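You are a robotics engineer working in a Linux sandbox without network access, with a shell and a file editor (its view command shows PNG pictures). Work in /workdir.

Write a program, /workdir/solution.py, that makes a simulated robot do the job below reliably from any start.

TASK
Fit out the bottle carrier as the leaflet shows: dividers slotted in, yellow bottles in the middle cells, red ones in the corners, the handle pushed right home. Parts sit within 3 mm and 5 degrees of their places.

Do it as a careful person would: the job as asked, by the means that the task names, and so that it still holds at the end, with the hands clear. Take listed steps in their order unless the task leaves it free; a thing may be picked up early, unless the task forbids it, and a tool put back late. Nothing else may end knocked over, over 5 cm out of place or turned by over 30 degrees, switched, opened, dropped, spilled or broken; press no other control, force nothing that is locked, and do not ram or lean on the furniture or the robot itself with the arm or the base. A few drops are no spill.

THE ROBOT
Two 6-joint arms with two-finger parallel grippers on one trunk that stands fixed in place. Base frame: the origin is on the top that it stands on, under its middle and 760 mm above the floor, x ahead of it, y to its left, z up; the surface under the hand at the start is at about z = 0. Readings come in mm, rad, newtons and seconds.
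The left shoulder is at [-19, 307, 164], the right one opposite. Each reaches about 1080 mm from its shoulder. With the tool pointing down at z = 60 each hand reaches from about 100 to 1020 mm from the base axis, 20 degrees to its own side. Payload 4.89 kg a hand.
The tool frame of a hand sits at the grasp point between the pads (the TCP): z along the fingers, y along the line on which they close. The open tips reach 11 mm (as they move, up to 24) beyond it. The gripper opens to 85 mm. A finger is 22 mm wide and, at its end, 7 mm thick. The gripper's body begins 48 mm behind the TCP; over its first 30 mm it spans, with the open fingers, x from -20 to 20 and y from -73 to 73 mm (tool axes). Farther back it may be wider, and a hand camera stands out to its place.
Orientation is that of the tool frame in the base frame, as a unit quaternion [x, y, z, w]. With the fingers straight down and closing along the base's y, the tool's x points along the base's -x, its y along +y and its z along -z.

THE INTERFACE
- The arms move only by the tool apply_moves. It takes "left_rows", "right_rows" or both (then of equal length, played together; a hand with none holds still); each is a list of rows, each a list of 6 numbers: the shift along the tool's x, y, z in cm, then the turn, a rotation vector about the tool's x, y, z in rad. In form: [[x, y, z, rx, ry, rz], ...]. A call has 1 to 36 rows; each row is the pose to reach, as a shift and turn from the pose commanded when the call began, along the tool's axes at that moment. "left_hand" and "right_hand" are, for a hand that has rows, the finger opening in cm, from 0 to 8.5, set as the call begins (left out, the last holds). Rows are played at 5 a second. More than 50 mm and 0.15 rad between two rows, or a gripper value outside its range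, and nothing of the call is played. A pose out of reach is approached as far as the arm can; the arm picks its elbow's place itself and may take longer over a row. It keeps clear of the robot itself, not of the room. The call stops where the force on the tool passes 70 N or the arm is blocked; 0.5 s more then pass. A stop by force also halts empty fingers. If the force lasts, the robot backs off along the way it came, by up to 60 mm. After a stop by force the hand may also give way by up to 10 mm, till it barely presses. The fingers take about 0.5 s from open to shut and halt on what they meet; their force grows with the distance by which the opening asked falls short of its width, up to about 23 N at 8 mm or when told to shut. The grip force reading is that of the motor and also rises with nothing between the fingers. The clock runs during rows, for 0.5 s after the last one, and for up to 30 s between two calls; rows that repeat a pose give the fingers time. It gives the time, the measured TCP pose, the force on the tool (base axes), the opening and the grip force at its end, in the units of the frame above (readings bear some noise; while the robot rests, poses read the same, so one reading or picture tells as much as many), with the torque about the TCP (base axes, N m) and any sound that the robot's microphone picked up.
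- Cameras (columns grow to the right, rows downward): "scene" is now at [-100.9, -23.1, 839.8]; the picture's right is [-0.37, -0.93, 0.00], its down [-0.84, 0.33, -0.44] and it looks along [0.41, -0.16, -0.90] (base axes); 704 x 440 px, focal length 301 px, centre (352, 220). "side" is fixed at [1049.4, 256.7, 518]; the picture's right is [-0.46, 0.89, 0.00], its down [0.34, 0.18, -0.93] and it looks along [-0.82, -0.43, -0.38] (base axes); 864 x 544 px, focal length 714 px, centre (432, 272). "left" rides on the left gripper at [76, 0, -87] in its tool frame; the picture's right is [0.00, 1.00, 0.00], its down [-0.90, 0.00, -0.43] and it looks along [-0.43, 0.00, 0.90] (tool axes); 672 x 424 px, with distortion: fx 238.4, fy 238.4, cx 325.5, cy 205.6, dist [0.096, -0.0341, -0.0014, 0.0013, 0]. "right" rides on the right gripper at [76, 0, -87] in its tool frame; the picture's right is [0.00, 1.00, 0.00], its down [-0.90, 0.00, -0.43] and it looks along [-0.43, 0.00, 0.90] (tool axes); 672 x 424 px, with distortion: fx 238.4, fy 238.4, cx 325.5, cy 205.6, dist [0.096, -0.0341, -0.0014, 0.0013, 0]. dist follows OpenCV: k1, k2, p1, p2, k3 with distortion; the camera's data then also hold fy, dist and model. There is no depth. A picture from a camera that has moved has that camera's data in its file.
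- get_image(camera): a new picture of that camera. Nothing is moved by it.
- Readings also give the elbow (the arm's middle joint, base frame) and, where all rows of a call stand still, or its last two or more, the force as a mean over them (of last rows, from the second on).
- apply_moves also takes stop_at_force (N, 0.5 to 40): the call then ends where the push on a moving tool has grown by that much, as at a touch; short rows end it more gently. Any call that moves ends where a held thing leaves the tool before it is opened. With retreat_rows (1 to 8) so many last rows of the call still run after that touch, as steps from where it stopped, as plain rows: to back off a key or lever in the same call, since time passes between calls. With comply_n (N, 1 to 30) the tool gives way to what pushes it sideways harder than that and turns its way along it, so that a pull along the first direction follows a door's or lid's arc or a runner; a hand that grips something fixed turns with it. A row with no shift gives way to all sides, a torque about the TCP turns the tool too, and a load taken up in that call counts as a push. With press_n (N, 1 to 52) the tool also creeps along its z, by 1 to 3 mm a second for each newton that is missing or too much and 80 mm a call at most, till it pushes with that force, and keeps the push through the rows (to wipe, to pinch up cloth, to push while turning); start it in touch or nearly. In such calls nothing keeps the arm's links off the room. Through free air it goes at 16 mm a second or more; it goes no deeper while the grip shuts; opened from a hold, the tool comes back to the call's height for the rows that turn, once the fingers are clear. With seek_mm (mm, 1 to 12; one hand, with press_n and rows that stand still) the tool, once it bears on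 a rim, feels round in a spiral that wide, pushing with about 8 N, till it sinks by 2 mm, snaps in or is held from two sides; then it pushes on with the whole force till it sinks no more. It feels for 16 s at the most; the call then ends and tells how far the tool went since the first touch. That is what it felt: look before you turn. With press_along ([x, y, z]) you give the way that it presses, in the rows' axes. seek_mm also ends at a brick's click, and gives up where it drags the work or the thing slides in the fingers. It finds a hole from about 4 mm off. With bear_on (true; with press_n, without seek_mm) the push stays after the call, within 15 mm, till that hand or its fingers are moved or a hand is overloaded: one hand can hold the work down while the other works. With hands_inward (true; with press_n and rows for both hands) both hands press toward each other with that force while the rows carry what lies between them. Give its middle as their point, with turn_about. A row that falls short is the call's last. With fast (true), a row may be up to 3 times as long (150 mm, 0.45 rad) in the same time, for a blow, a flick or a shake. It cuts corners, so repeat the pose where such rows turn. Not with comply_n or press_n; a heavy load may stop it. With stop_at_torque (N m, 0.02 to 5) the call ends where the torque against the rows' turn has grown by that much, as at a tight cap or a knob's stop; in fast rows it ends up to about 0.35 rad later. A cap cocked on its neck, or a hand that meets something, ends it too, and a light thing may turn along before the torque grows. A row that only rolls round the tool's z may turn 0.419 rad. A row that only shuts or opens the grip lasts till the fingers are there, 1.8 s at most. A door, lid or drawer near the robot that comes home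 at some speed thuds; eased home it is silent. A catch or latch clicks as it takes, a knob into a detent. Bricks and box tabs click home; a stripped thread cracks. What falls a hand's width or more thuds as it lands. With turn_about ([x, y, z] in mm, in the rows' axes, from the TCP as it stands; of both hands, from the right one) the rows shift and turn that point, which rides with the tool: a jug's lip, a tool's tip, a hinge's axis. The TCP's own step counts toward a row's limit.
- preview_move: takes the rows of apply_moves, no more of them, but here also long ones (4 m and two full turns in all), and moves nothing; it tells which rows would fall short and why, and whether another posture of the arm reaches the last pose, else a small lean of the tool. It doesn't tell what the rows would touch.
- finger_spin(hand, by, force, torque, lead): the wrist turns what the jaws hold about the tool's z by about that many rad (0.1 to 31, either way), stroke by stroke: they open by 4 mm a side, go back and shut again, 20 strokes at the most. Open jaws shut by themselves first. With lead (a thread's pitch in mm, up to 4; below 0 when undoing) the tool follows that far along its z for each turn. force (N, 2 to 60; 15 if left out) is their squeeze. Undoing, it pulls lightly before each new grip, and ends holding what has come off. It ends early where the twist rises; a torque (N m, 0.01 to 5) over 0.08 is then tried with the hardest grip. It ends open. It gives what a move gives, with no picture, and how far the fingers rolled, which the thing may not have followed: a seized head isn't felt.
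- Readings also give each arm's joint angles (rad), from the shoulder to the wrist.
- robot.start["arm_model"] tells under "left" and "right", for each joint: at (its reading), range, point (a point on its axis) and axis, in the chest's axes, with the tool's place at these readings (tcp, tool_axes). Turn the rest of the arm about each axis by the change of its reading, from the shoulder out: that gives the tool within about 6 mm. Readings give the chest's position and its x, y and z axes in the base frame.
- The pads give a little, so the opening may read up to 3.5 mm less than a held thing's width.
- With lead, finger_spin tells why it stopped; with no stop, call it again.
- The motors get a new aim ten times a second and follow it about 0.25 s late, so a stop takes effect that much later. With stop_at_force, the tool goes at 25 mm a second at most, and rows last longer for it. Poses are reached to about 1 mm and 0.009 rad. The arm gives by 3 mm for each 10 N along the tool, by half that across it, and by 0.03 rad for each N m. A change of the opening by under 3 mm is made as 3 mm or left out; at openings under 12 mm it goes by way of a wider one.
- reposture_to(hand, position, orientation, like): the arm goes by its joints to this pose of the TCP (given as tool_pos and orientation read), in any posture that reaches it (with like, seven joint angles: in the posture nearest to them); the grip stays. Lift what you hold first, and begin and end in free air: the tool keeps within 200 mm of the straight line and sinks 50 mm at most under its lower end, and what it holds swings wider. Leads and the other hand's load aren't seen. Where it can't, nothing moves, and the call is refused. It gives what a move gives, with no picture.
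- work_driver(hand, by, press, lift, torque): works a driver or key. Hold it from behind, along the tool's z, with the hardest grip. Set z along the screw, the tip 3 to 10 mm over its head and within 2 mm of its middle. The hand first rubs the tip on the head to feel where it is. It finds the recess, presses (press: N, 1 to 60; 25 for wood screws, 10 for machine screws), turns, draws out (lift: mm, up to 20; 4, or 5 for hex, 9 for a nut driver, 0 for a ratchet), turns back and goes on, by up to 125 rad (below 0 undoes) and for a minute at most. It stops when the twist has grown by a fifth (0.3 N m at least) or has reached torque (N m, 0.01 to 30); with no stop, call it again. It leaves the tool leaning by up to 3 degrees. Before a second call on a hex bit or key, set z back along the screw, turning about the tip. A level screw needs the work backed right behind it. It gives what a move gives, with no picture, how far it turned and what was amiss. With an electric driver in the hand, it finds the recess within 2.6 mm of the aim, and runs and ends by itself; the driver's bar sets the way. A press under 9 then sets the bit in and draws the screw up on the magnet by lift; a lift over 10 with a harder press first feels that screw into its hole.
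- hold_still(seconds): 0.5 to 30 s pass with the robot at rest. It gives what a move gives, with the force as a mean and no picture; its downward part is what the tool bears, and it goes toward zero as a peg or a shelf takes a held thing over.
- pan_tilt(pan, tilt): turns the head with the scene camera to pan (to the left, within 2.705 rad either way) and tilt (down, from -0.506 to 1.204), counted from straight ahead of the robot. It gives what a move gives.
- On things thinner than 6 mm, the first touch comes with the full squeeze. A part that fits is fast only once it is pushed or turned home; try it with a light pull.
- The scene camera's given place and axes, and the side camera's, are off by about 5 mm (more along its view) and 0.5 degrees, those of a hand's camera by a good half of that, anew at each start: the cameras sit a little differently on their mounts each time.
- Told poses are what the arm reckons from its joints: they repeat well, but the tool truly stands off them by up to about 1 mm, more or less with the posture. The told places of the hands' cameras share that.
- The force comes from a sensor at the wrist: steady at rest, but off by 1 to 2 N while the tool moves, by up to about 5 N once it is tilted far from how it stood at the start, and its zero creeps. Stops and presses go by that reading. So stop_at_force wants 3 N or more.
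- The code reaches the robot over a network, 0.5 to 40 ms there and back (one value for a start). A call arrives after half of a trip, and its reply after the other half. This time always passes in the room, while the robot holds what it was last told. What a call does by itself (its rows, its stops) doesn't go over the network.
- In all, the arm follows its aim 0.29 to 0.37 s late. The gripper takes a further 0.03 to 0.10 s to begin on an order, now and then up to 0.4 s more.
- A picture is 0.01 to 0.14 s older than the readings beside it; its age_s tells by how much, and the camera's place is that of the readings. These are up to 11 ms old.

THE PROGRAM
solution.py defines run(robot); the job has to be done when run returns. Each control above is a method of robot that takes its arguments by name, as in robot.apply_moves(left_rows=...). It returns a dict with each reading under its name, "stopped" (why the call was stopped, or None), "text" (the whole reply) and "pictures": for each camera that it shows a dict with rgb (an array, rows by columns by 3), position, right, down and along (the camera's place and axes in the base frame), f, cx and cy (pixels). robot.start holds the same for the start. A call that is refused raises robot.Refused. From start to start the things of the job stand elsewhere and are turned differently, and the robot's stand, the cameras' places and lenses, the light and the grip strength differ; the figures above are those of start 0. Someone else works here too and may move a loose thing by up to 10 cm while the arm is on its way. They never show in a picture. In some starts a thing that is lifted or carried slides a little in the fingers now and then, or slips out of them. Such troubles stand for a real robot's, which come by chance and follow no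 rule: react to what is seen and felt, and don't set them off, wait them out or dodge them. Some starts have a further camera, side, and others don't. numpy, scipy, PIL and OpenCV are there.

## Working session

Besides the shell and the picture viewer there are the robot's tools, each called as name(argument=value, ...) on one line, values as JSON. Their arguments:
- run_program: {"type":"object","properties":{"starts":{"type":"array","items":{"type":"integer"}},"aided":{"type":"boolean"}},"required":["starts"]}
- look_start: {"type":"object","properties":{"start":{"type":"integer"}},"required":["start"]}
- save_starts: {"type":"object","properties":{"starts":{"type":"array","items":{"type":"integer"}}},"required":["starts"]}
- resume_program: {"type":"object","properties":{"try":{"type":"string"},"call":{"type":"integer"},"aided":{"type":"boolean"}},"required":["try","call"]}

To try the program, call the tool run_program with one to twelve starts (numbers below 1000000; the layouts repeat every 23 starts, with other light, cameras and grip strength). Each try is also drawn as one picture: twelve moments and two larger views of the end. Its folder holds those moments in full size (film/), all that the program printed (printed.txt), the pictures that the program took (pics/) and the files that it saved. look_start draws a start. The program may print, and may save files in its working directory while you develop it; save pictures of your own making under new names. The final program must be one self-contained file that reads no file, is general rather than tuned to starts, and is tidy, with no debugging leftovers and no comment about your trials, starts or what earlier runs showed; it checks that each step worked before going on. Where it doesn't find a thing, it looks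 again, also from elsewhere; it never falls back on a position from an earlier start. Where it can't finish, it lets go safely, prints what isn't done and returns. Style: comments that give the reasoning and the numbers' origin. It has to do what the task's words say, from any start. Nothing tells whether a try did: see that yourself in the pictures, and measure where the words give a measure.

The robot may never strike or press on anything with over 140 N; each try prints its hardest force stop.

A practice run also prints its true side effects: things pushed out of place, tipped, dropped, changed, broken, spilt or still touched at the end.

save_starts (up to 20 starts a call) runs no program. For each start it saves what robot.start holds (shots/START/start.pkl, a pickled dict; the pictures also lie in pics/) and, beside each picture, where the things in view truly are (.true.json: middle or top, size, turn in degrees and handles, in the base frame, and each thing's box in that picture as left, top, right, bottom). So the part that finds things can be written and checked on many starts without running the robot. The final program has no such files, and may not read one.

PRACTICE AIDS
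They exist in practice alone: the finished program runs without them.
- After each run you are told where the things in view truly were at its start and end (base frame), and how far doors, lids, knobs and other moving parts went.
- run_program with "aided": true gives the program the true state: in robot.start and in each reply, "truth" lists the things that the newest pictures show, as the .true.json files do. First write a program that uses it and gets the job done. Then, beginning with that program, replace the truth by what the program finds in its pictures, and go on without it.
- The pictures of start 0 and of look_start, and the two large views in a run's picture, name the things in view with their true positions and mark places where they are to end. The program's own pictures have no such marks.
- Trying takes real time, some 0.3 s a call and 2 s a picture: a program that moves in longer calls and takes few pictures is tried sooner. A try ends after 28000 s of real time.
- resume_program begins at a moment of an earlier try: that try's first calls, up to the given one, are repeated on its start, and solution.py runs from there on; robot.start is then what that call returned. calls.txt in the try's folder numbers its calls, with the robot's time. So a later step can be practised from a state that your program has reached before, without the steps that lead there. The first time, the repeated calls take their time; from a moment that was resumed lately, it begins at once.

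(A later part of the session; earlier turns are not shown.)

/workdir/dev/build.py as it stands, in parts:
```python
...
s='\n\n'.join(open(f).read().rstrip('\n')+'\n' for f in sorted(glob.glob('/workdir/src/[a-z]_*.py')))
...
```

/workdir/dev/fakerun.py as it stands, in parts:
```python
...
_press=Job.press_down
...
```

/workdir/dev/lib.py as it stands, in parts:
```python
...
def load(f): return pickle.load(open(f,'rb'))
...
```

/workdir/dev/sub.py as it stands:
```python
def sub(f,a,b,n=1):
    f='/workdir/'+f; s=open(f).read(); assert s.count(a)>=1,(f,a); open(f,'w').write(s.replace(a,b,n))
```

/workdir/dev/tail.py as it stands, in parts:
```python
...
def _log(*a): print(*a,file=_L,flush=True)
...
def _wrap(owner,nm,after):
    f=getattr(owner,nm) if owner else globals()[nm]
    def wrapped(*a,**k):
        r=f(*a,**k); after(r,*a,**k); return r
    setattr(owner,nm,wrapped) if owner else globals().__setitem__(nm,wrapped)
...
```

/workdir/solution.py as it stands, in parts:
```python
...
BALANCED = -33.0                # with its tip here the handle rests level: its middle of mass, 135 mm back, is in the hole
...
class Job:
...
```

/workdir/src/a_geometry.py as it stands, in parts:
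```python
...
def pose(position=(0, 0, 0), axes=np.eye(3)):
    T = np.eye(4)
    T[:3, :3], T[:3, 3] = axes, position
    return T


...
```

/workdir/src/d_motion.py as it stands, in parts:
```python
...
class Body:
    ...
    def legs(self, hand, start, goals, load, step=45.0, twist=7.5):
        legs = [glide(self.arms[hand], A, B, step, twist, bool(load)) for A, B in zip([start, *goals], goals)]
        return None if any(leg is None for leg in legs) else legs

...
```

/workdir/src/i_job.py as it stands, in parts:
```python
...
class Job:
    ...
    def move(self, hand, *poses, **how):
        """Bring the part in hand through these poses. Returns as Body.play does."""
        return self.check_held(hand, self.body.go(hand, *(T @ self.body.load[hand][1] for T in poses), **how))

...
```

```bash
cd /workdir; cat src/i_job*; cat dev/tail.py dev/fakerun.py dev/build.py
```

```text
# ------------------------------------------------------------------ the job

ATTEMPTS = 5
GENTLE, FIRM = 8.0, 20.0        # N; the force sensor is off by up to 5 N while the arm moves
# How far a part may lie otherwise in the fingers, along and about the tool's axes: if it has not slid, if it has,
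# and if it has slid far. The flat pads fix three of the six.
SLIDES = [(2, 0.8, 3, 0.5, 3, 0.4), (6, 0.8, 10, 0.5, 8, 0.4), (15, 0.8, 20, 0.5, 20, 0.4)]
# The width of a part's opening beyond its own, which is the stride of a search for it, and how far off (mm, degrees)
# the part may be measured though it is where it should be. Along their axes turned parts are measured badly.
STRIDE = {"long": 1.0, "short": 1.0, "bottle": 2.0, "handle": 3.0}
LEEWAY = {"long": (2.5, 2), "short": (2.5, 2), "bottle": (8, 4), "handle": (6, 4)}
# The tries at one leg of a way: strides aside along the part's x and y, and the force at which it stops. A divider
# whose corner lands on a wall turns in the fingers from about 6 N on.
TRIES = [(0, 0, 6), (1, 0, 6), (-1, 0, 6), (0, 1, 7), (0, -1, 7), (2, 0, 7), (-2, 0, 7), (0, 0, 12)]


def name(kind, colour):
    return f"{kind} divider" if kind in SHEET_SIZE else f"{colour} {kind}" if colour else kind


class Job:
    def __init__(self, robot):
        self.body = Body(robot)
        self.scene = Scene(self.body)
        self.origin = None      # where the part in hand was taken from
        self.spots = []         # where bottles have stood: known to be flat

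    # ---------------------------------------------------------- taking a part

    def hands_for(self, part):
        """The hand on the part's side of the carrier comes first."""
        return HANDS if middle(part)[1] > self.scene.carrier.pose[1, 3] else HANDS[::-1]

    def take(self, part, plan, hold):
        """Come down on a part in two stages with a look before each, as it may have been moved, and lift it."""
        body, hand = self.body, plan.hand
        if body.travel(hand, over(part.pose @ plan.hold, 70), hold.opening):
            raise Mishap("the hand did not get over it")
        for height in (55, 0):
            expected = part.pose
            if not self.scene.review(hand, part):
                raise Mishap("it is not where it was")
            goal = part.pose @ plan.hold
            room = body.room(hand, [shift(0, 0, z) @ goal for z in (0, 25, 50, 90)], hold.opening, but=[part])
            if max(gap(expected, part.pose)) > 15 or room < 0:
                raise Mishap("things have been moved")
            if body.go(hand, raised(goal, body.aim[hand][2, 3]), shift(0, 0, height) @ goal, touch=GENTLE):
                raise Mishap("the fingers met something on their way down")
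        self.shut(part, plan, hold)
        # Slowly at first, out of the clips or from between the neighbours.
        if self.move(hand, shift(0, 0, 40) @ self.origin, step=12) or self.move(hand, aloft(part.kind, self.origin), step=30):
            raise Mishap("it caught on something while it was lifted")

    def shut(self, part, plan, hold):
        self.body.grip(plan.hand, 0)
        if abs(self.body.width(plan.hand) - hold.width) > 3.5:
            raise Mishap("the fingers did not close on it")
        # The fingers centre the part between them, wherever the pictures had it.
        self.body.load[plan.hand], self.origin = (part, plan.hold), part.pose

    # ---------------------------------------------------------- carrying it

    def check_held(self, hand, trouble):
        if trouble == "lost" or self.body.width(hand) < 2.5:
            self.body.load[hand][0].pose, self.body.load[hand] = self.origin, None
            raise Mishap("it slipped from the fingers")
        return trouble

    def move(self, hand, *poses, **how):
        """Bring the part in hand through these poses. Returns as Body.play does."""
        return self.check_held(hand, self.body.go(hand, *(T @ self.body.load[hand][1] for T in poses), **how))

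    def carry(self, hand, where):
        if self.check_held(hand, self.body.travel(hand, where @ self.body.load[hand][1])):
            raise Mishap("it could not be carried over")

    def held_pose(self, hand):
        return self.body.tool(hand) @ inverse(self.body.load[hand][1])

    def measure_load(self, hand, view):
        """Find how the part lies in the fingers now; it turns about the middle of the pads."""
        part, tool = self.body.load[hand][0], self.body.tool(hand)
        fit = partial(Fit, [view], part, self.scene.things, pivot=tool @ shift(0, 0, 8))
        best = likelier(fit(SLIDES[0], search=False), fit(SLIDES[1]), 0.05)
        if best.support < PROOF[part.kind] + 0.1:
            best = likelier(best, fit(SLIDES[2]), 0.08)
        if seen(best):
            part.pose = best.pose
            self.body.load[hand] = (part, inverse(best.pose) @ tool)

    def sight(self, hand):
        """Measure the part in hand and the carrier in one picture, so that the camera's own error cancels."""
        view = self.scene.look(hand)
        self.measure_load(hand, view)
        return self.scene.follow(view, self.scene.carrier)

    def arrive(self, hand, way):
        """Bring the part over the carrier, following the carrier if it has been moved."""
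        carrier = self.scene.carrier
        for _ in range(3):
            expected = carrier.pose
            self.carry(hand, expected @ way[0])
            if not self.sight(hand):
                self.move(hand, shift(0, 0, 100) @ expected @ way[0])
                self.sight(hand)
            elif max(gap(expected, carrier.pose)) < 6:
                return
            part, grip = self.body.load[hand]
            if self.body.room(hand, [carrier.pose @ T @ grip for T in way], self.body.width(hand), but=[part]) < 0:
                break
        raise Mishap("the carrier is not where it was")

    def leg(self, hand, start, goal, home):
        """One leg of a way, checked by sight. If the part is stopped short, it is drawn back and tried a little aside.

        A leg that brings the part home is firmer, and creeps on past its goal until it meets the stop."""
        part, carrier = self.body.load[hand][0], self.scene.carrier
        line = [between(start, goal, share) for share in np.linspace(0, 1, 41)]
        past = pose((LEEWAY[part.kind][0] + 2) * unit((goal - start)[:3, 3])) @ goal
        for attempt, (x, y, force) in enumerate(TRIES):
            frame, aside = carrier.pose, shift(STRIDE[part.kind] * x, STRIDE[part.kind] * y)
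            if attempt:
                self.move(hand, frame @ start @ aside, touch=FIRM, twist=4)
            if not self.move(hand, frame @ start @ aside, frame @ goal @ aside, touch=force * (1 + home), twist=4) and home:
                self.move(hand, frame @ past @ aside, step=2, touch=GENTLE)
            self.sight(hand)
            if max(gap(frame, carrier.pose)) > 15:
                raise Mishap("the carrier has been moved")
            if np.all(np.less(gap(carrier.pose @ goal @ aside, part.pose), LEEWAY[part.kind])):
                return
            reached = min(line, key=lambda T: sum(gap(carrier.pose @ T, part.pose)))
            start = next(T for T in line if sum(gap(T, reached)) < 14)
        raise Mishap("it did not go into its opening")

    def advance(self, hand, way, home):
        """Along a way in the carrier's frame; if that fails, out again along it."""
        for k in range(1, len(way)):
            frame = self.scene.carrier.pose
            try:
                self.leg(hand, way[k - 1], way[k], home and k == len(way) - 1)
            except Mishap:
                if self.body.load[hand]:
                    self.move(hand, *(frame @ T for T in way[k - 1::-1]), touch=FIRM, twist=4)
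                raise

    # ---------------------------------------------------------- letting go of it

    def release(self, hand, opening):
        part = self.body.load[hand][0]
        part.pose, self.body.load[hand] = self.held_pose(hand), None
        self.body.grip(hand, opening)

    def rise(self, hand):
        self.body.go(hand, over(self.body.aim[hand], 30), step=25)

    def set_down(self, hand, where):
        """Lower the part in hand onto a free spot, and let go of it once it rests on something."""
        self.carry(hand, aloft(self.body.load[hand][0].kind, where))
        for height in (25, -8):
            self.measure_load(hand, self.scene.look(hand))
            if self.move(hand, raised(where, self.held_pose(hand)[2, 3]), shift(0, 0, height) @ where, touch=GENTLE):
                break
        self.release(hand, min(self.body.width(hand) + 25, 85))
        # Back along the fingers first: a leaning hand would brush the part if it went straight up.
        self.body.go(hand, self.body.aim[hand] @ shift(0, 0, -60), step=20)
        self.rise(hand)

    def let_go(self):
        """Put back whatever is in a hand, or else down where the hand is, and lift both hands clear."""
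        for hand in HANDS:
            for back in (True, False):
                try:
                    if self.body.load[hand]:
                        here = self.held_pose(hand)
                        self.move(hand, aloft(self.body.load[hand][0].kind, here), step=20)
                        self.set_down(hand, self.origin if back else raised(here, self.origin[2, 3]))
                except Mishap as mishap:
                    print(f"While putting a part back: {mishap}.")
            if self.body.tool(hand)[2, 3] < CLEAR + 25 and not self.body.load[hand]:
                self.body.grip(hand, min(self.body.width(hand) + 15, 85))
                self.rise(hand)

    # ---------------------------------------------------------- the steps

    def stand_up(self, part):
        """Put a fallen bottle back on its foot: where another one stood, or where it lies."""
        hold = HOLDS["fallen bottle"]
        here = place(part.pose, (0, 0, 50)) - BOTTLE_RADIUS * Z
        others = [thing for thing in self.body.things if thing is not part]
        spots = [spot for spot in [*self.spots, here] if clearance(PART_BALLS["bottle"] + (*spot, 0), others) > 15]
        # The wrist keeps to the robot's side, since what stands beyond the parts, like the leaflet, has not been measured.
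        for spin in sorted(hold.spins, key=lambda spin: -(part.pose @ turn(Z, spin) @ hold.grips[0])[0, 2]):
            _, plan = choose(self.body, self.hands_for(part), part, hold._replace(spins=[spin]), np.eye(4), ways_down(spots),
                             allowed=lambda T: T[0, 2] > -0.1)
            if plan:
                self.take(part, plan, hold)
                self.origin = plan.way[-1]
                return self.set_down(plan.hand, plan.way[-1])
        raise Mishap("there is no room to take the fallen bottle")

    def pick(self, kind, colour, seat):
        """The handiest loose part of its sort, and a plan to bring it to its seat."""
        carrier = self.scene.carrier
        parts = [part for part in self.scene.loose() if (part.kind, part.colour) == (kind, colour)]
        if not parts:
            raise Mishap("it was not found")
        if kind == "bottle" and not any(map(upright, parts)):
            self.stand_up(parts[0])
        most, best = -np.inf, None
        for part in sorted(parts, key=lambda part: np.linalg.norm(middle(part) - middle(carrier))):
            if most < AMPLE - 3 and (kind != "bottle" or upright(part)):
                score, plan = choose(self.body, self.hands_for(part), part, HOLDS[kind], carrier.pose, ways_in(kind, seat))
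                if score > most:
                    most, best = score, (part, plan)
        if not best:
            raise Mishap("there is no room to take it and bring it to its place")
        return best

    def put_in(self, kind, colour, seat):
        """Bring a part into its seat, or the handle half way. Returns the hand that did it."""
        part, plan = self.pick(kind, colour, seat)
        self.take(part, plan, HOLDS[kind])
        if kind == "bottle":
            self.spots.append(self.origin[:3, 3])
        self.arrive(plan.hand, plan.way)
        self.advance(plan.hand, plan.way, home=kind != "handle")
        self.release(plan.hand, HOLDS[kind].release)
        self.rise(plan.hand)
        self.body.things.remove(part)
        return plan.hand

    def press(self, hand, spot, force):
        """Press on a spot with shut fingers. Tells how far above it they came to rest, or None if there is no room."""
        body = self.body
        pads = [spot @ hand_down((0, 0, tip_reach(0)), yaw) for yaw in range(0, 360, 30)]
        pads = [T for T in pads if body.room(hand, [shift(0, 0, z) @ T for z in (10, 60, 140)], 0) > 5]
        pad = min(pads, key=lambda T: abs(body.arms[hand].joints(T)[5] - body.joints(hand)[5]), default=None)
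        if pad is None or body.travel(hand, over(pad), 0):
            return None
        body.go(hand, shift(0, 0, -6) @ pad, touch=force)
        height = body.tool(hand)[2, 3] - pad[2, 3]
        self.rise(hand)
        return height

    def press_down(self, hand, kind, seat):
        """Feel for a divider's top in its middle. One that is wedged too high is pressed at both ends, which frees it."""
        length, height = SHEET_SIZE[kind]
        for share, force in ((0, 12), (0.35, 25), (-0.35, 25), (0, 30)):
            high = self.press(hand, self.scene.carrier.pose @ seat @ shift(share * length, 0, height), force)
            if share == 0 and high is not None and high < 2:
                return high > -3
        raise Mishap("it is stuck above its place")

    def overlooks(self):
        """Tool poses high over the carrier, across it and along it."""
        where = self.scene.carrier.pose
        return [hand_down(place(where, (15, 0, 300)), heading(where[:3, 0]) + yaw, 10) for yaw in (90, 0)]

    def push_home(self, hand):
        """Take the half-threaded handle again inside the carrier, and push it through the second hole up to its knob.

        Tells whether it was found in the first hole."""
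        body, scene, hold = self.body, self.scene, HOLDS["threaded handle"]
        views = scene.look_from(hand, self.overlooks())
        if not views or not scene.follow(views[0], scene.carrier):
            raise Mishap("the carrier is not where it was")
        # It may have tipped in the hole, whose play allows 10 degrees, and after a mishap it may be anywhere along it.
        hole = scene.carrier.pose @ shift((END_INNER + END_OUTER) / 2, 0, HOLE_HEIGHT)
        fit = max((Fit(views, Thing("handle", scene.carrier.pose @ threaded(u)), scene.things, (20, 1, 1, 0, 11, 11), hole)
                   for u in (BALANCED + 40, BALANCED, BALANCED - 40, HOME + 10)), key=lambda fit: fit.support)
        if not seen(fit):
            return False
        part, tip = Thing("handle", fit.pose), place(inverse(scene.carrier.pose), fit.pose[:3, 3])[0]
        _, plan = choose(body, [hand], part, hold, scene.carrier.pose, ways_in("threaded handle", None))
        if not plan:
            raise Mishap("there is no room to take it again")
        goal = part.pose @ plan.hold
        if body.travel(hand, shift(0, 0, 70) @ goal, hold.opening) or body.go(hand, goal, touch=GENTLE):
            raise Mishap("the fingers met something on their way down")
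        self.shut(part, plan, hold)
        level = shift(max(tip, HOME + 2) - plan.way[0][0, 3]) @ plan.way[0]
        try:
            self.advance(hand, [level, *(T for T in plan.way if T[0, 3] < level[0, 3])], home=True)
        finally:
            if body.load[hand]:
                self.release(hand, hold.release)
                self.rise(hand)
        return True

    def shows(self, hand, part):
        """Whether a part is seen in its seat: from where the hand is, or else from over the carrier."""
        scene, seat = self.scene, inverse(self.scene.carrier.pose) @ part.pose
        for T in (None, *self.overlooks()):
            if T is None or not self.body.travel(hand, T):
                view = scene.look(hand)
                scene.follow(view, scene.carrier)
                part.pose = scene.carrier.pose @ seat
                fit = Fit([view], part, scene.things, (5, 5, 5, 0, 0, 0), pose(middle(part)))
                # A bottle has 2 mm of play each way in its cell, and the measurement about 1 mm.
                if seen(fit) and np.linalg.norm((fit.pose - part.pose)[:2, 3]) < (4.5 if part.kind == "bottle" else 2.5):
                    return True
        return False

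    def settle(self, hand, kind, colour, seat):
        """Finish a part that is in or on its seat, and check it. Tells whether it is in its place now."""
        part = Thing(kind, self.scene.carrier.pose @ seat, colour)
        if kind in SHEET_SIZE:
            there = self.press_down(hand, kind, seat)
        else:
            there = (kind == "bottle" or self.push_home(hand)) and self.shows(hand, part)
        if there:
            self.scene.things.append(part)
            self.scene.seats[part] = seat
        return there

    def step(self, kind, colour, seat):
        for attempt in range(ATTEMPTS):
            try:
                # A part that is gone after a mishap may have got into its seat all the same.
                if attempt and self.scene.missing(kind, colour) and self.settle("left", kind, colour, seat):
                    return
                if self.settle(self.put_in(kind, colour, seat), kind, colour, seat):
                    return
                raise Mishap("it is not in its place")
            except (Mishap, self.body.robot.Refused) as mishap:
                print(f"The {name(kind, colour)}: {mishap}. Looking again.")
            self.let_go()
            self.scene.survey()
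        raise Stuck(f"the {name(kind, colour)} could not be put in")


def run(robot):
    job = Job(robot)
    left = list(STEPS)
    try:
        job.scene.survey(first=True)
        while left:
            job.step(*left[0])
            left.pop(0)
        for hand in HANDS:
            job.body.park(hand)
    except (Stuck, robot.Refused) as trouble:
        print(f"Stopped: {trouble}.")
        job.let_go()
    print("Not done: " + ", ".join(name(*step[:2]) for step in left) + "." if left else "The carrier is fitted out.")
# ---- development logging only
import pickle as _pk, sys as _sys, time as _tm, traceback as _tb
_L=open('log.txt','w'); _S={'n':0,'truth':None}
def _log(*a): print(*a,file=_L,flush=True)
def _r(v,n=1): return np.round(np.asarray(v,float),n).tolist()
def _stack():
    f=_sys._getframe(2); out=[]
    while f and f.f_code.co_name!='run':
        n=f.f_code.co_name
        if n not in('play','follow','go','move','<listcomp>','_look','step','put_in','wrapped','look_from') or (n=='follow' and 'view' in f.f_locals): out.append(n)
        f=f.f_back
    return '<'.join(out[:3])
class _Logged:
    def __init__(s,robot): s.r=robot; s.start=robot.start; s.Refused=robot.Refused
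    def __getattr__(s,k): return getattr(s.r,k)
    def apply_moves(s,**a):
        n=s.r.apply_moves(**a); h='left' if 'left_rows' in a else 'right'
        extra=[l for l in n['text'].split('\n') if not l.startswith(('left_','right_','chest','head','t:','left joints','right joints','truth'))]
        ex=' '.join(extra).replace('the force on the tool changed by as much as was asked; the commanded pose now lies on the row\'s line, as far along as the tool got','TOUCH')
        _log(f"  {h[0]} t{n['t']} n{len(a[h+'_rows'])} f{a.get('stop_at_force','')} p{n[h+'_tool_pos']} F{n[h+'_force']} M{n[h+'_torque']} w{n[h+'_width']} {_stack()}",ex[:200])
        return n
    def get_image(s,camera):
        r=s.r.get_image(camera=camera); _S['pic']=dict(r['pictures'][camera]); _S['truth']=r.get('truth'); return r
_NAMES={'long':'long divider','short':'short divider','handle':'carrier handle','carrier':'bottle carrier'}
def _err(th):
    ts=[t for t in _S['truth'] or [] if t['name']==(_NAMES.get(th.kind) or f'small {th.colour} bottle')]
    if not ts: return ''
    t=min(ts,key=lambda t:np.linalg.norm(middle(th)-t['centre']))
    out=f"ERR{_r(middle(th)-t['centre'])} tilt {t['tilt']}/{angle_between(th.pose[:3,2],Z):.1f}"
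    if th.kind in('carrier','long','short'): out+=f" dyaw {(heading(th.pose[:3,0])-t['yaw']+90)%180-90:.1f}"
    return out
_look0=Scene.look
def _look(self,camera):
    v=_look0(self,camera); p=_S['pic']; _S['n']+=1; b=self.body; tag=_stack()
    p.update(truth=_S['truth'],camera=camera,mount=self.mounts[camera],now={k:x for k,x in b.now.items() if k not in('pictures','truth','arm_model')},
             things=[(t.kind,t.pose,t.colour,t in self.seats) for t in self.things],load={h:(self.things.index(l[0]),l[1]) for h,l in b.load.items() if l})
    nm=f"{_S['n']:03d}_{tag.split('<')[0]}"; _pk.dump(p,open(nm+'.pkl','wb')); _log('PIC',nm,camera,tag,'cpu %.0f'%_tm.process_time()); return v
Scene.look=_look
_fit0=Fit.__init__
def _fit(self,views,thing,*a,**k):
    _fit0(self,views,thing,*a,**k); tag=_stack()
    if 'discover' not in tag and 'calibrate' not in tag:
        _log(f"      fit {thing.kind} s{self.support:.2f} n{self.count} {_r(self.numbers)} sd{_r(getattr(self,'spread',0),2)} {_err(Thing(thing.kind,self.pose,thing.colour))} {tag.split('<')[0]}")
Fit.__init__=_fit
def _wrap(owner,nm,after):
    f=getattr(owner,nm) if owner else globals()[nm]
    def wrapped(*a,**k):
        r=f(*a,**k); after(r,*a,**k); return r
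    setattr(owner,nm,wrapped) if owner else globals().__setitem__(nm,wrapped)
def _after_survey(r,self,**k):
    for t in self.things[1:]: _log('   KNOWN',t.kind,t.colour,_r(middle(t)),'seated' if t in self.seats else '')
_wrap(Scene,'survey',_after_survey)
_wrap(Scene,'discover',lambda r,self,views,nm,*a,**k:_log('      discover',nm,len(views),r and (round(r.support,2),r.count,_r(middle(Thing(r.thing.kind,r.pose))))))
_wrap(None,'choose',lambda r,body,hands,part,*a,**k:_log('CHOSE',part.kind,_r(middle(part),0),round(r[0],1),r[1] and (r[1].hand,_r(r[1].hold[:3,3],0),'lean',_r(angle_between((part.pose@r[1].hold)[:3,2],-Z),0)),'cpu %.0f'%_tm.process_time()))
_wrap(Job,'in_place',lambda r,self,*a:_log('IN_PLACE',r))
_step0=Job.step
def _step(self,*a):
    _log('=== STEP',a[:2],_r(a[2][:3,3])); return _step0(self,*a)
Job.step=_step
_print=print
def print(*a,**k):
    _print(*a,**k)
    if 'file' not in k: _log('>>>',*a)
_run=run
def run(robot):
    try: _run(_Logged(robot))
    except Exception: print(_tb.format_exc())
import sys,time,io,contextlib,numpy as np
sys.path.insert(0,'/workdir/dev')
import lib,types,truth,pickle
from lib import *
class Fake:
    class Refused(Exception): pass
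    def __init__(s,n):
        s.start=pickle.load(open(f'/workdir/shots/{n}/start.pkl','rb')); s.now=dict(s.start); s.now['text']=''; s.now['stopped']=None
        s.b=Body(s); s.T={h:s.b.tool(h) for h in HANDS}; s.t=0; s.calls=0; s.n=n; s.w=10
    def set(s,h,T):
        s.T[h]=T; q=s.b.arms[h].joints(T); assert q is not None
        s.now=dict(s.now); s.now[h+'_tool_pos']=T[:3,3].round(1).tolist(); s.now[h+'_orientation']=Rotation.from_matrix(T[:3,:3]).as_quat().tolist(); s.now[h+'_joint angles']=np.insert(q,2,0).tolist(); s.now['t']=round(s.t,1)
    def apply_moves(s,**a):
        h='left' if 'left_rows' in a else 'right'; rows=a[h+'_rows']; assert 1<=len(rows)<=36
        P=np.eye(4); s.calls+=1
        for r in rows:
            Q=pose(np.array(r[:3])*10,rotation(r[3:])); d,g=gap(P,Q); assert d<=50 and g<=8.59,(d,g); P=Q
            s.t+=max(.2,d/25 if 'stop_at_force' in a else 0)
        s.t+=.5; s.set(h,s.T[h]@P)
        if h+'_hand' in a: assert 0<=a[h+'_hand']<=8.5; s.now[h+'_width']=a[h+'_hand']*10 or s.w
        return s.now
    def reposture_to(s,hand,position,orientation,like): s.set(hand,pose(position,Rotation.from_quat(orientation).as_matrix())); return s.now
    def pan_tilt(s,**a): return s.now
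LOG=[]
def survey(self,first=False):
    r=self.body.robot
    if not first: raise Stuck('resurvey')
    T=truth.things(r.n); th=true_things(T)
    for t in th:
        if t.kind=='bottle' and t.t['tilt']>45: t.pose=pose(t.t['centre'])@turn(Z,{6:-72,15:49}[r.n%23])@shift(-82.5)@ON_SIDE
    if not any(t.kind=='carrier' for t in th): th.append(Thing('carrier',pose((225,{228:-117,278:-67,328:-17}[[int(t['centre'][1]) for t in T if 'carafe' in t['name']][0]],0))@turn(Z,-90)))
    self.look_down(); self.things+=th; self.carrier=[t for t in th if t.kind=='carrier'][0]; self.move_carrier(self.carrier.pose)
    for hand in('right','left'):
        a=len(self.look_from(hand,[hand_down(self.carrier.pose[:3,3]+290*Z,SIDE[hand]*yaw,10) for yaw in (0,90,-90)])),len(self.look_from(hand,self.lookouts(hand,False)))
        if a!=(3,2): LOG.append(('views',hand,a))
def look(self,camera):
    for hand,load in self.body.load.items():
        if load: load[0].pose=self.body.tool(hand)@inverse(load[1])
Scene.survey=survey; Scene.look=look; Scene.follow=lambda *a:True
class F:
    def __init__(s,views,thing,*a,**k): s.thing=thing; s.pose=thing.pose; s.support=1; s.count=99
lib.Fit=F
_shut=Job.shut
def shut(self,part,plan,hold): self.body.robot.w=hold.width; _shut(self,part,plan,hold)
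Job.shut=shut
_press=Job.press_down
def press(self,*a): c=self.body.robot.calls; _press(self,*a); return self.body.robot.calls>c
Job.press_down=press
_ch=lib.choose
def ch(body,hands,part,*a,**k):
    r=_ch(body,hands,part,*a,**k); LOG.append(f"{part.kind[0]}{r[1].hand[0].upper() if r[1] else ''}{r[0]:.0f}"+(f"/{angle_between((part.pose@r[1].hold)[:3,2],-Z):.0f}" if r[1] else '')); return r
lib.choose=ch
if __name__=='__main__':
  for n in map(int,sys.argv[1:]):
    f=Fake(n); t=time.time(); o=io.StringIO(); LOG.clear()
    with contextlib.redirect_stdout(o): run(f)
    print(n,'t',round(f.t),'calls',f.calls,'cpu',round(time.time()-t),*LOG,o.getvalue().replace('\n',' | '),flush=True)
import glob,sys
s='\n\n'.join(open(f).read().rstrip('\n')+'\n' for f in sorted(glob.glob('/workdir/src/[a-z]_*.py')))
for extra in sys.argv[1:]: s+='\n\n'+open(f'/workdir/dev/{extra}.py').read()
open('/workdir/solution.py','w').write(s); compile(s,'solution.py','exec'); print(len(s.split('\n')),'lines')
```

```bash
cd /workdir/dev; cat lib.py | head -70; python - <<'E'
from sub import sub
sub('dev/tail.py',"_wrap(Job,'in_place',lambda r,self,*a:_log('IN_PLACE',r))","_wrap(Job,'settle',lambda r,self,*a:_log('SETTLED',r))\n_wrap(Job,'press',lambda r,self,*a:_log('PRESSED',r))")
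sub('dev/fakerun.py',"s.support=1; s.count=99","s.support=1 if thing.kind!='handle' or len(a)<3 or abs(thing.pose[1,3]-(a[2][1,3]+101-BALANCED))<3 else .9; s.count=199")
sub('dev/fakerun.py','''_press=Job.press_down
def press(self,*a): c=self.body.robot.calls; _press(self,*a); return self.body.robot.calls>c
Job.press_down=press''','''_press=Job.press
def press(self,*a): r=_press(self,*a); return r if r is None else 0
Job.press=press''')
E
cd /workdir; python dev/build.py; cd dev; (python fakerun.py 0 1 2 3 4 5 6 7 8 9 10 11 > /tmp/f1.txt 2>&1 &) ; timeout 570 python fakerun.py 12 13 14 15 16 17 18 19 20 21 22 > /tmp/f2.txt 2>&1; cat /tmp/f1.txt /tmp/f2.txt
```

```text
import glob,pickle,sys,os,time
sys.path.insert(0,'/workdir/dev')
for _f in sorted(glob.glob('/workdir/src/[a-z]_*.py')): exec(compile(open(_f).read(),_f,'exec'))
_d=pickle.load(open('/workdir/shots/12/start.pkl','rb'))
ARMS={h:Arm(h,_d['arm_model'][h],np.array(_d['chest position'])) for h in HANDS}
def load(f): return pickle.load(open(f,'rb'))
def toolof(p,h): n=p['now']; return pose(n[h+'_tool_pos'],Rotation.from_quat(n[h+'_orientation']).as_matrix())
def blockers(p):
    n=p['now']; cam=np.array(p['position'])
    b=np.vstack([x for h in HANDS for x in (*ARMS[h].links(np.delete(n[h+'_joint angles'],2)),place_balls(toolof(p,h),gripper_balls(n[h+'_width'])))])
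    return b[np.linalg.norm(b[:,:3]-cam,axis=1)>b[:,3]+30]
def view(f,corr=np.eye(4)):
    p=load(f) if isinstance(f,str) else f; v=View(p,corr,blockers(p)); v.p=p; v.name=f if isinstance(f,str) else ''; return v
NAMES={'long':'long divider','short':'short divider','handle':'carrier handle','carrier':'bottle carrier'}
def true_pose(kind,t):
    c=np.array(t['centre'])
    if kind=='carrier': return pose((*c[:2],0))@turn(Z,t['yaw'])
    if kind in('long','short'): return pose(c)@turn(Z,t['yaw'])@shift(0,0,-t['size'][2]/2)
    if kind=='bottle': return pose((*c[:2],t['foot_top_z'][0]))
    return pose(c)@turn(Z,t['yaw']+90)@shift(-121)@turn(Y,90)
def true_things(truth):
    out=[]
    for t in truth:
        kind=next((k for k,v in NAMES.items() if v==t['name']),'bottle' if 'small' in t['name'] else None)
        if kind: th=Thing(kind,true_pose(kind,t),t['name'].split()[1] if kind=='bottle' else None); th.t=t; out.append(th)
    return out
def draw(v,items,scale=2,crop=None,gain=1.3,label=''):
    im=np.clip(cv2.resize(v.p['rgb'][:,:,::-1],None,fx=scale,fy=scale,interpolation=cv2.INTER_CUBIC)*float(gain),0,255).astype(np.uint8)
    for th,others in items:
        e=Edges(v,th,others)
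        if not len(e.at): continue
        o,w=e.nearest(1.2)
        for a,oo,ww in zip(e.at,o,w):
            c=(0,255,0) if abs(oo)<.8 and ww>.4 else (0,0,255) if ww>.4 else (255,128,0)
            cv2.circle(im,tuple(np.rint(((a+.5)*scale-.5)*16).astype(int)),16,c,-1,cv2.LINE_AA,4)
    if crop: im=im[int(crop[1]*scale):int(crop[3]*scale),int(crop[0]*scale):int(crop[2]*scale)].copy()
    cv2.putText(im,label or os.path.basename(v.name),(8,22),0,.6,(0,255,255),2); return im
def sheet(ims,cols,out='/workdir/dev/m.png'):
    H=max(i.shape[0] for i in ims);W=max(i.shape[1] for i in ims)
    ims=[cv2.copyMakeBorder(i,0,H-i.shape[0],0,W-i.shape[1],0) for i in ims]
    while len(ims)%cols: ims.append(np.zeros_like(ims[0]))
    cv2.imwrite(out,np.vstack([np.hstack(ims[i:i+cols]) for i in range(0,len(ims),cols)]))
np.set_printoptions(precision=2,suppress=True,linewidth=170)
@lru_cache(None)
def cal(run):
    out={}
    for h,tag in(('right','r'),('left','l')):
        V=[view(f) for f in sorted(glob.glob(f'/workdir/runs/{run}/*cal{tag}.pkl'))]
        oth=[t for t in true_things(V[0].p['truth']) if t.kind!='carrier']
        y={'0':-117,'2':-117,'7':-117,'8':-17}[run.split('start')[1]]
        out[h],out['C']=calibrate(V,Thing('carrier',pose((228,y-4,0))@turn(Z,-88)),oth)
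    out['scene']=np.eye(4); return out
def cview(run,i):
    f=glob.glob(f'/workdir/runs/{run}/{i:03d}_*pkl')[0] if isinstance(i,int) else i; p=load(f); v=view(p,cal(run)[p['camera']]); v.name=f; return v
def lview(run,i):
    f=glob.glob(f'/workdir/runs/{run}/{i:03d}_*pkl')[0]; p=load(f); v=view(p,p['mount']); v.name=f
    v.things=[Thing(k,T,c) for k,T,c,s in p['things']]; v.carrier=next((t for t in v.things if t.kind=='carrier'),None)
    v.held=next((v.things[i] for i,G in p['load'].values()),None); return v
def raw(v,scale=2,crop=None,gain=1.3): return draw(v,[],scale,crop,gain)
1622 lines
0 t 159 calls 56 cpu 1 lL7/15 The long divider: it did not go into its opening. Looking again. | Stopped: resurvey. | Not done: long divider, short divider, short divider, yellow bottle, yellow bottle, red bottle, red bottle, red bottle, red bottle, handle. | 
1 t 160 calls 56 cpu 1 lL7/15 The long divider: it did not go into its opening. Looking again. | Stopped: resurvey. | Not done: long divider, short divider, short divider, yellow bottle, yellow bottle, red bottle, red bottle, red bottle, red bottle, handle. | 
2 t 160 calls 56 cpu 1 lL7/15 The long divider: it did not go into its opening. Looking again. | Stopped: resurvey. | Not done: long divider, short divider, short divider, yellow bottle, yellow bottle, red bottle, red bottle, red bottle, red bottle, handle. | 
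3 t 159 calls 56 cpu 1 lL7/15 The long divider: it did not go into its opening. Looking again. | Stopped: resurvey. | Not done: long divider, short divider, short divider, yellow bottle, yellow bottle, red bottle, red bottle, red bottle, red bottle, handle. | 
4 t 160 calls 56 cpu 1 lL7/15 The long divider: it did not go into its opening. Looking again. | Stopped: resurvey. | Not done: long divider, short divider, short divider, yellow bottle, yellow bottle, red bottle, red bottle, red bottle, red bottle, handle. | 
5 t 160 calls 56 cpu 1 lL7/15 The long divider: it did not go into its opening. Looking again. | Stopped: resurvey. | Not done: long divider, short divider, short divider, yellow bottle, yellow bottle, red bottle, red bottle, red bottle, red bottle, handle. | 
6 t 160 calls 56 cpu 1 lL7/15 The long divider: it did not go into its opening. Looking again. | Stopped: resurvey. | Not done: long divider, short divider, short divider, yellow bottle, yellow bottle, red bottle, red bottle, red bottle, red bottle, handle. | 
7 t 155 calls 54 cpu 1 lL7/15 The long divider: it did not go into its opening. Looking again. | Stopped: resurvey. | Not done: long divider, short divider, short divider, yellow bottle, yellow bottle, red bottle, red bottle, red bottle, red bottle, handle. | 
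8 t 159 calls 56 cpu 1 lL7/15 The long divider: it did not go into its opening. Looking again. | Stopped: resurvey. | Not done: long divider, short divider, short divider, yellow bottle, yellow bottle, red bottle, red bottle, red bottle, red bottle, handle. | 
9 t 159 calls 56 cpu 1 lL7/15 The long divider: it did not go into its opening. Looking again. | Stopped: resurvey. | Not done: long divider, short divider, short divider, yellow bottle, yellow bottle, red bottle, red bottle, red bottle, red bottle, handle. | 
12 t 160 calls 56 cpu 1 lL7/15 The long divider: it did not go into its opening. Looking again. | Stopped: resurvey. | Not done: long divider, short divider, short divider, yellow bottle, yellow bottle, red bottle, red bottle, red bottle, red bottle, handle. | 
13 t 159 calls 56 cpu 1 lL7/15 The long divider: it did not go into its opening. Looking again. | Stopped: resurvey. | Not done: long divider, short divider, short divider, yellow bottle, yellow bottle, red bottle, red bottle, red bottle, red bottle, handle. | 
14 t 159 calls 56 cpu 1 lL7/15 The long divider: it did not go into its opening. Looking again. | Stopped: resurvey. | Not done: long divider, short divider, short divider, yellow bottle, yellow bottle, red bottle, red bottle, red bottle, red bottle, handle. | 
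15 t 160 calls 56 cpu 1 lL7/15 The long divider: it did not go into its opening. Looking again. | Stopped: resurvey. | Not done: long divider, short divider, short divider, yellow bottle, yellow bottle, red bottle, red bottle, red bottle, red bottle, handle. | 
16 t 158 calls 56 cpu 1 lL7/15 The long divider: it did not go into its opening. Looking again. | Stopped: resurvey. | Not done: long divider, short divider, short divider, yellow bottle, yellow bottle, red bottle, red bottle, red bottle, red bottle, handle. | 
17 t 160 calls 56 cpu 1 lL7/15 The long divider: it did not go into its opening. Looking again. | Stopped: resurvey. | Not done: long divider, short divider, short divider, yellow bottle, yellow bottle, red bottle, red bottle, red bottle, red bottle, handle. | 
18 t 159 calls 56 cpu 1 lL7/15 The long divider: it did not go into its opening. Looking again. | Stopped: resurvey. | Not done: long divider, short divider, short divider, yellow bottle, yellow bottle, red bottle, red bottle, red bottle, red bottle, handle. | 
19 t 159 calls 56 cpu 1 lL7/15 The long divider: it did not go into its opening. Looking again. | Stopped: resurvey. | Not done: long divider, short divider, short divider, yellow bottle, yellow bottle, red bottle, red bottle, red bottle, red bottle, handle. | 
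20 t 159 calls 56 cpu 1 lL7/15 The long divider: it did not go into its opening. Looking again. | Stopped: resurvey. | Not done: long divider, short divider, short divider, yellow bottle, yellow bottle, red bottle, red bottle, red bottle, red bottle, handle. | 
21 t 159 calls 56 cpu 1 lL8/15 The long divider: it did not go into its opening. Looking again. | Stopped: resurvey. | Not done: long divider, short divider, short divider, yellow bottle, yellow bottle, red bottle, red bottle, red bottle, red bottle, handle. | 
22 t 159 calls 56 cpu 1 lL8/15 The long divider: it did not go into its opening. Looking again. | Stopped: resurvey. | Not done: long divider, short divider, short divider, yellow bottle, yellow bottle, red bottle, red bottle, red bottle, red bottle, handle. | 
```

```bash
cd /workdir/dev; python - <<'E'
from sub import sub
sub('dev/fakerun.py',"_ch=lib.choose","_move=Job.move\ndef move(self,hand,*p,**k):\n    if k.get('step')==2: assert self.body.legs(hand,self.body.aim[hand],[T@self.body.load[hand][1] for T in p],1,2); return 'touched'\n    return _move(self,hand,*p,**k)\nJob.move=move\n_ch=lib.choose")
E
(python fakerun.py 0 1 2 3 4 5 6 7 8 9 10 11 > /tmp/f1.txt 2>&1 &) ; timeout 570 python fakerun.py 12 13 14 15 16 17 18 19 20 21 22 > /tmp/f2.txt 2>&1; sleep 15; cat /tmp/f1.txt /tmp/f2.txt
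```

```text
0 t 514 calls 165 cpu 8 lL7/15 sL5/25 sL5/25 sL5/25 bR12/0 bR12/0 bR12/0 bR10/20 bR12/0 bR10/10 hL5/10 hL12/0 The carrier is fitted out. | 
1 t 517 calls 165 cpu 6 lL7/15 sL5/25 sL5/25 sL5/25 bR12/0 bR11/0 bR12/0 bR11/10 bR12/0 bR8/20 hL10/0 hL12/0 The carrier is fitted out. | 
2 t 515 calls 165 cpu 8 lL7/15 sL5/25 sL5/25 sL5/25 bR12/0 bR12/0 bR12/0 bR10/20 bR12/0 bR8/20 hL5/18 hL12/0 The carrier is fitted out. | 
3 t 514 calls 165 cpu 7 lL7/15 sL5/25 sL5/25 sL5/25 bR12/0 bR11/10 bR12/0 bR10/20 bR12/0 bR8/20 hL5/18 hL12/0 The carrier is fitted out. | 
4 t 526 calls 166 cpu 8 lL7/15 sL5/25 sL5/25 sL5/25 bR11/10 bR12/0 bR12/0 bR10/20 bR12/0 bR8/20 hL5/18 hL12/0 The carrier is fitted out. | 
5 t 522 calls 165 cpu 7 lL7/15 sL5/25 sL5/25 sL5/25 bR11/0 bR10/20 bR12/0 bR10/20 bR12/0 bR8/20 hL5/10 hL12/0 The carrier is fitted out. | 
6 t 568 calls 178 cpu 8 lL7/15 sL5/25 sL5/25 sL5/25 bR12/0 bR12/0 bR10/20 bR12/0 bR10/10 bR8/32 bR12/0 hL5/10 hL12/0 The carrier is fitted out. | 
7 t 516 calls 163 cpu 9 lL7/15 sL5/25 sL5/25 sL5/25 bR12/0 bR12/0 bR12/0 bR10/20 bR12/0 bR10/10 hL5/18 hL12/0 The carrier is fitted out. | 
8 t 513 calls 165 cpu 5 lL7/15 sL5/25 sL5/25 sL5/25 bR12/0 bR12/0 bR12/0 bR12/0 bR12/0 bR5/30 hL11/10 hL12/0 The carrier is fitted out. | 
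9 t 517 calls 167 cpu 5 lL7/15 sL5/25 sL5/25 sL5/25 bR12/0 bR12/0 bR12/0 bR12/0 bR12/0 bR9/10 hL11/10 hL12/0 The carrier is fitted out. | 
10 t 516 calls 165 cpu 8 lL7/15 sL5/25 sL5/25 sL5/25 bR12/0 bR12/0 bR12/0 bR10/20 bR12/0 bR8/20 hL5/10 hL12/0 The carrier is fitted out. | 
12 t 517 calls 167 cpu 6 lL7/15 sL5/25 sL5/25 sL5/25 bR12/0 bR12/0 bR12/0 bR12/0 bR12/0 bR9/10 hL11/10 hL12/0 The carrier is fitted out. | 
13 t 514 calls 165 cpu 8 lL7/15 sL5/25 sL5/25 sL5/25 bR12/0 bR12/0 bR12/0 bR10/20 bR12/0 bR10/10 hL5/10 hL12/0 The carrier is fitted out. | 
14 t 516 calls 166 cpu 5 lL7/15 sL5/25 sL5/25 sL5/25 bR12/0 bR12/0 bR12/0 bR12/0 bR12/0 bR8/20 hL11/10 hL12/0 The carrier is fitted out. | 
15 t 558 calls 177 cpu 5 lL7/15 sL5/25 sL5/25 sL5/25 bR12/0 bR12/0 bR12/0 bR12/0 bR9/20 bR5/40 bR12/0 hL10/0 hL12/0 The carrier is fitted out. | 
16 t 516 calls 165 cpu 5 lL7/15 sL5/25 sL5/25 sL5/25 bR12/0 bR12/0 bR12/0 bR12/0 bR12/0 bR8/20 hL10/0 hL12/0 The carrier is fitted out. | 
17 t 520 calls 165 cpu 8 lL7/15 sL5/25 sL5/25 sL5/25 bR12/0 bR12/0 bR12/0 bR10/20 bR12/0 bR10/10 hL5/10 hL12/0 The carrier is fitted out. | 
18 t 513 calls 165 cpu 6 lL7/15 sL5/25 sL5/25 sL5/25 bR12/0 bR12/0 bR12/0 bR12/0 bR12/0 bR8/20 hL11/10 hL12/0 The carrier is fitted out. | 
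19 t 515 calls 166 cpu 5 lL7/15 sL5/25 sL5/25 sL5/25 bR12/0 bR12/0 bR12/0 bR12/0 bR12/0 bR8/20 hL11/10 hL12/0 The carrier is fitted out. | 
20 t 525 calls 166 cpu 7 lL7/15 sL5/25 sL5/25 sL5/25 bR12/0 bR12/0 bR12/0 bR10/20 bR12/0 bR10/10 hL5/18 hL12/0 The carrier is fitted out. | 
21 t 512 calls 165 cpu 6 lL8/15 sL5/25 sL5/25 sL5/25 bR12/0 bR12/0 bR12/0 bR10/20 bR12/0 bR8/20 hL5/10 hL12/0 The carrier is fitted out. | 
22 t 517 calls 166 cpu 8 lL8/15 sL5/25 sL5/25 sL5/25 bR12/0 bR12/0 bR12/0 bR10/20 bR12/0 bR8/20 hL5/18 hL12/0 The carrier is fitted out. | 
```

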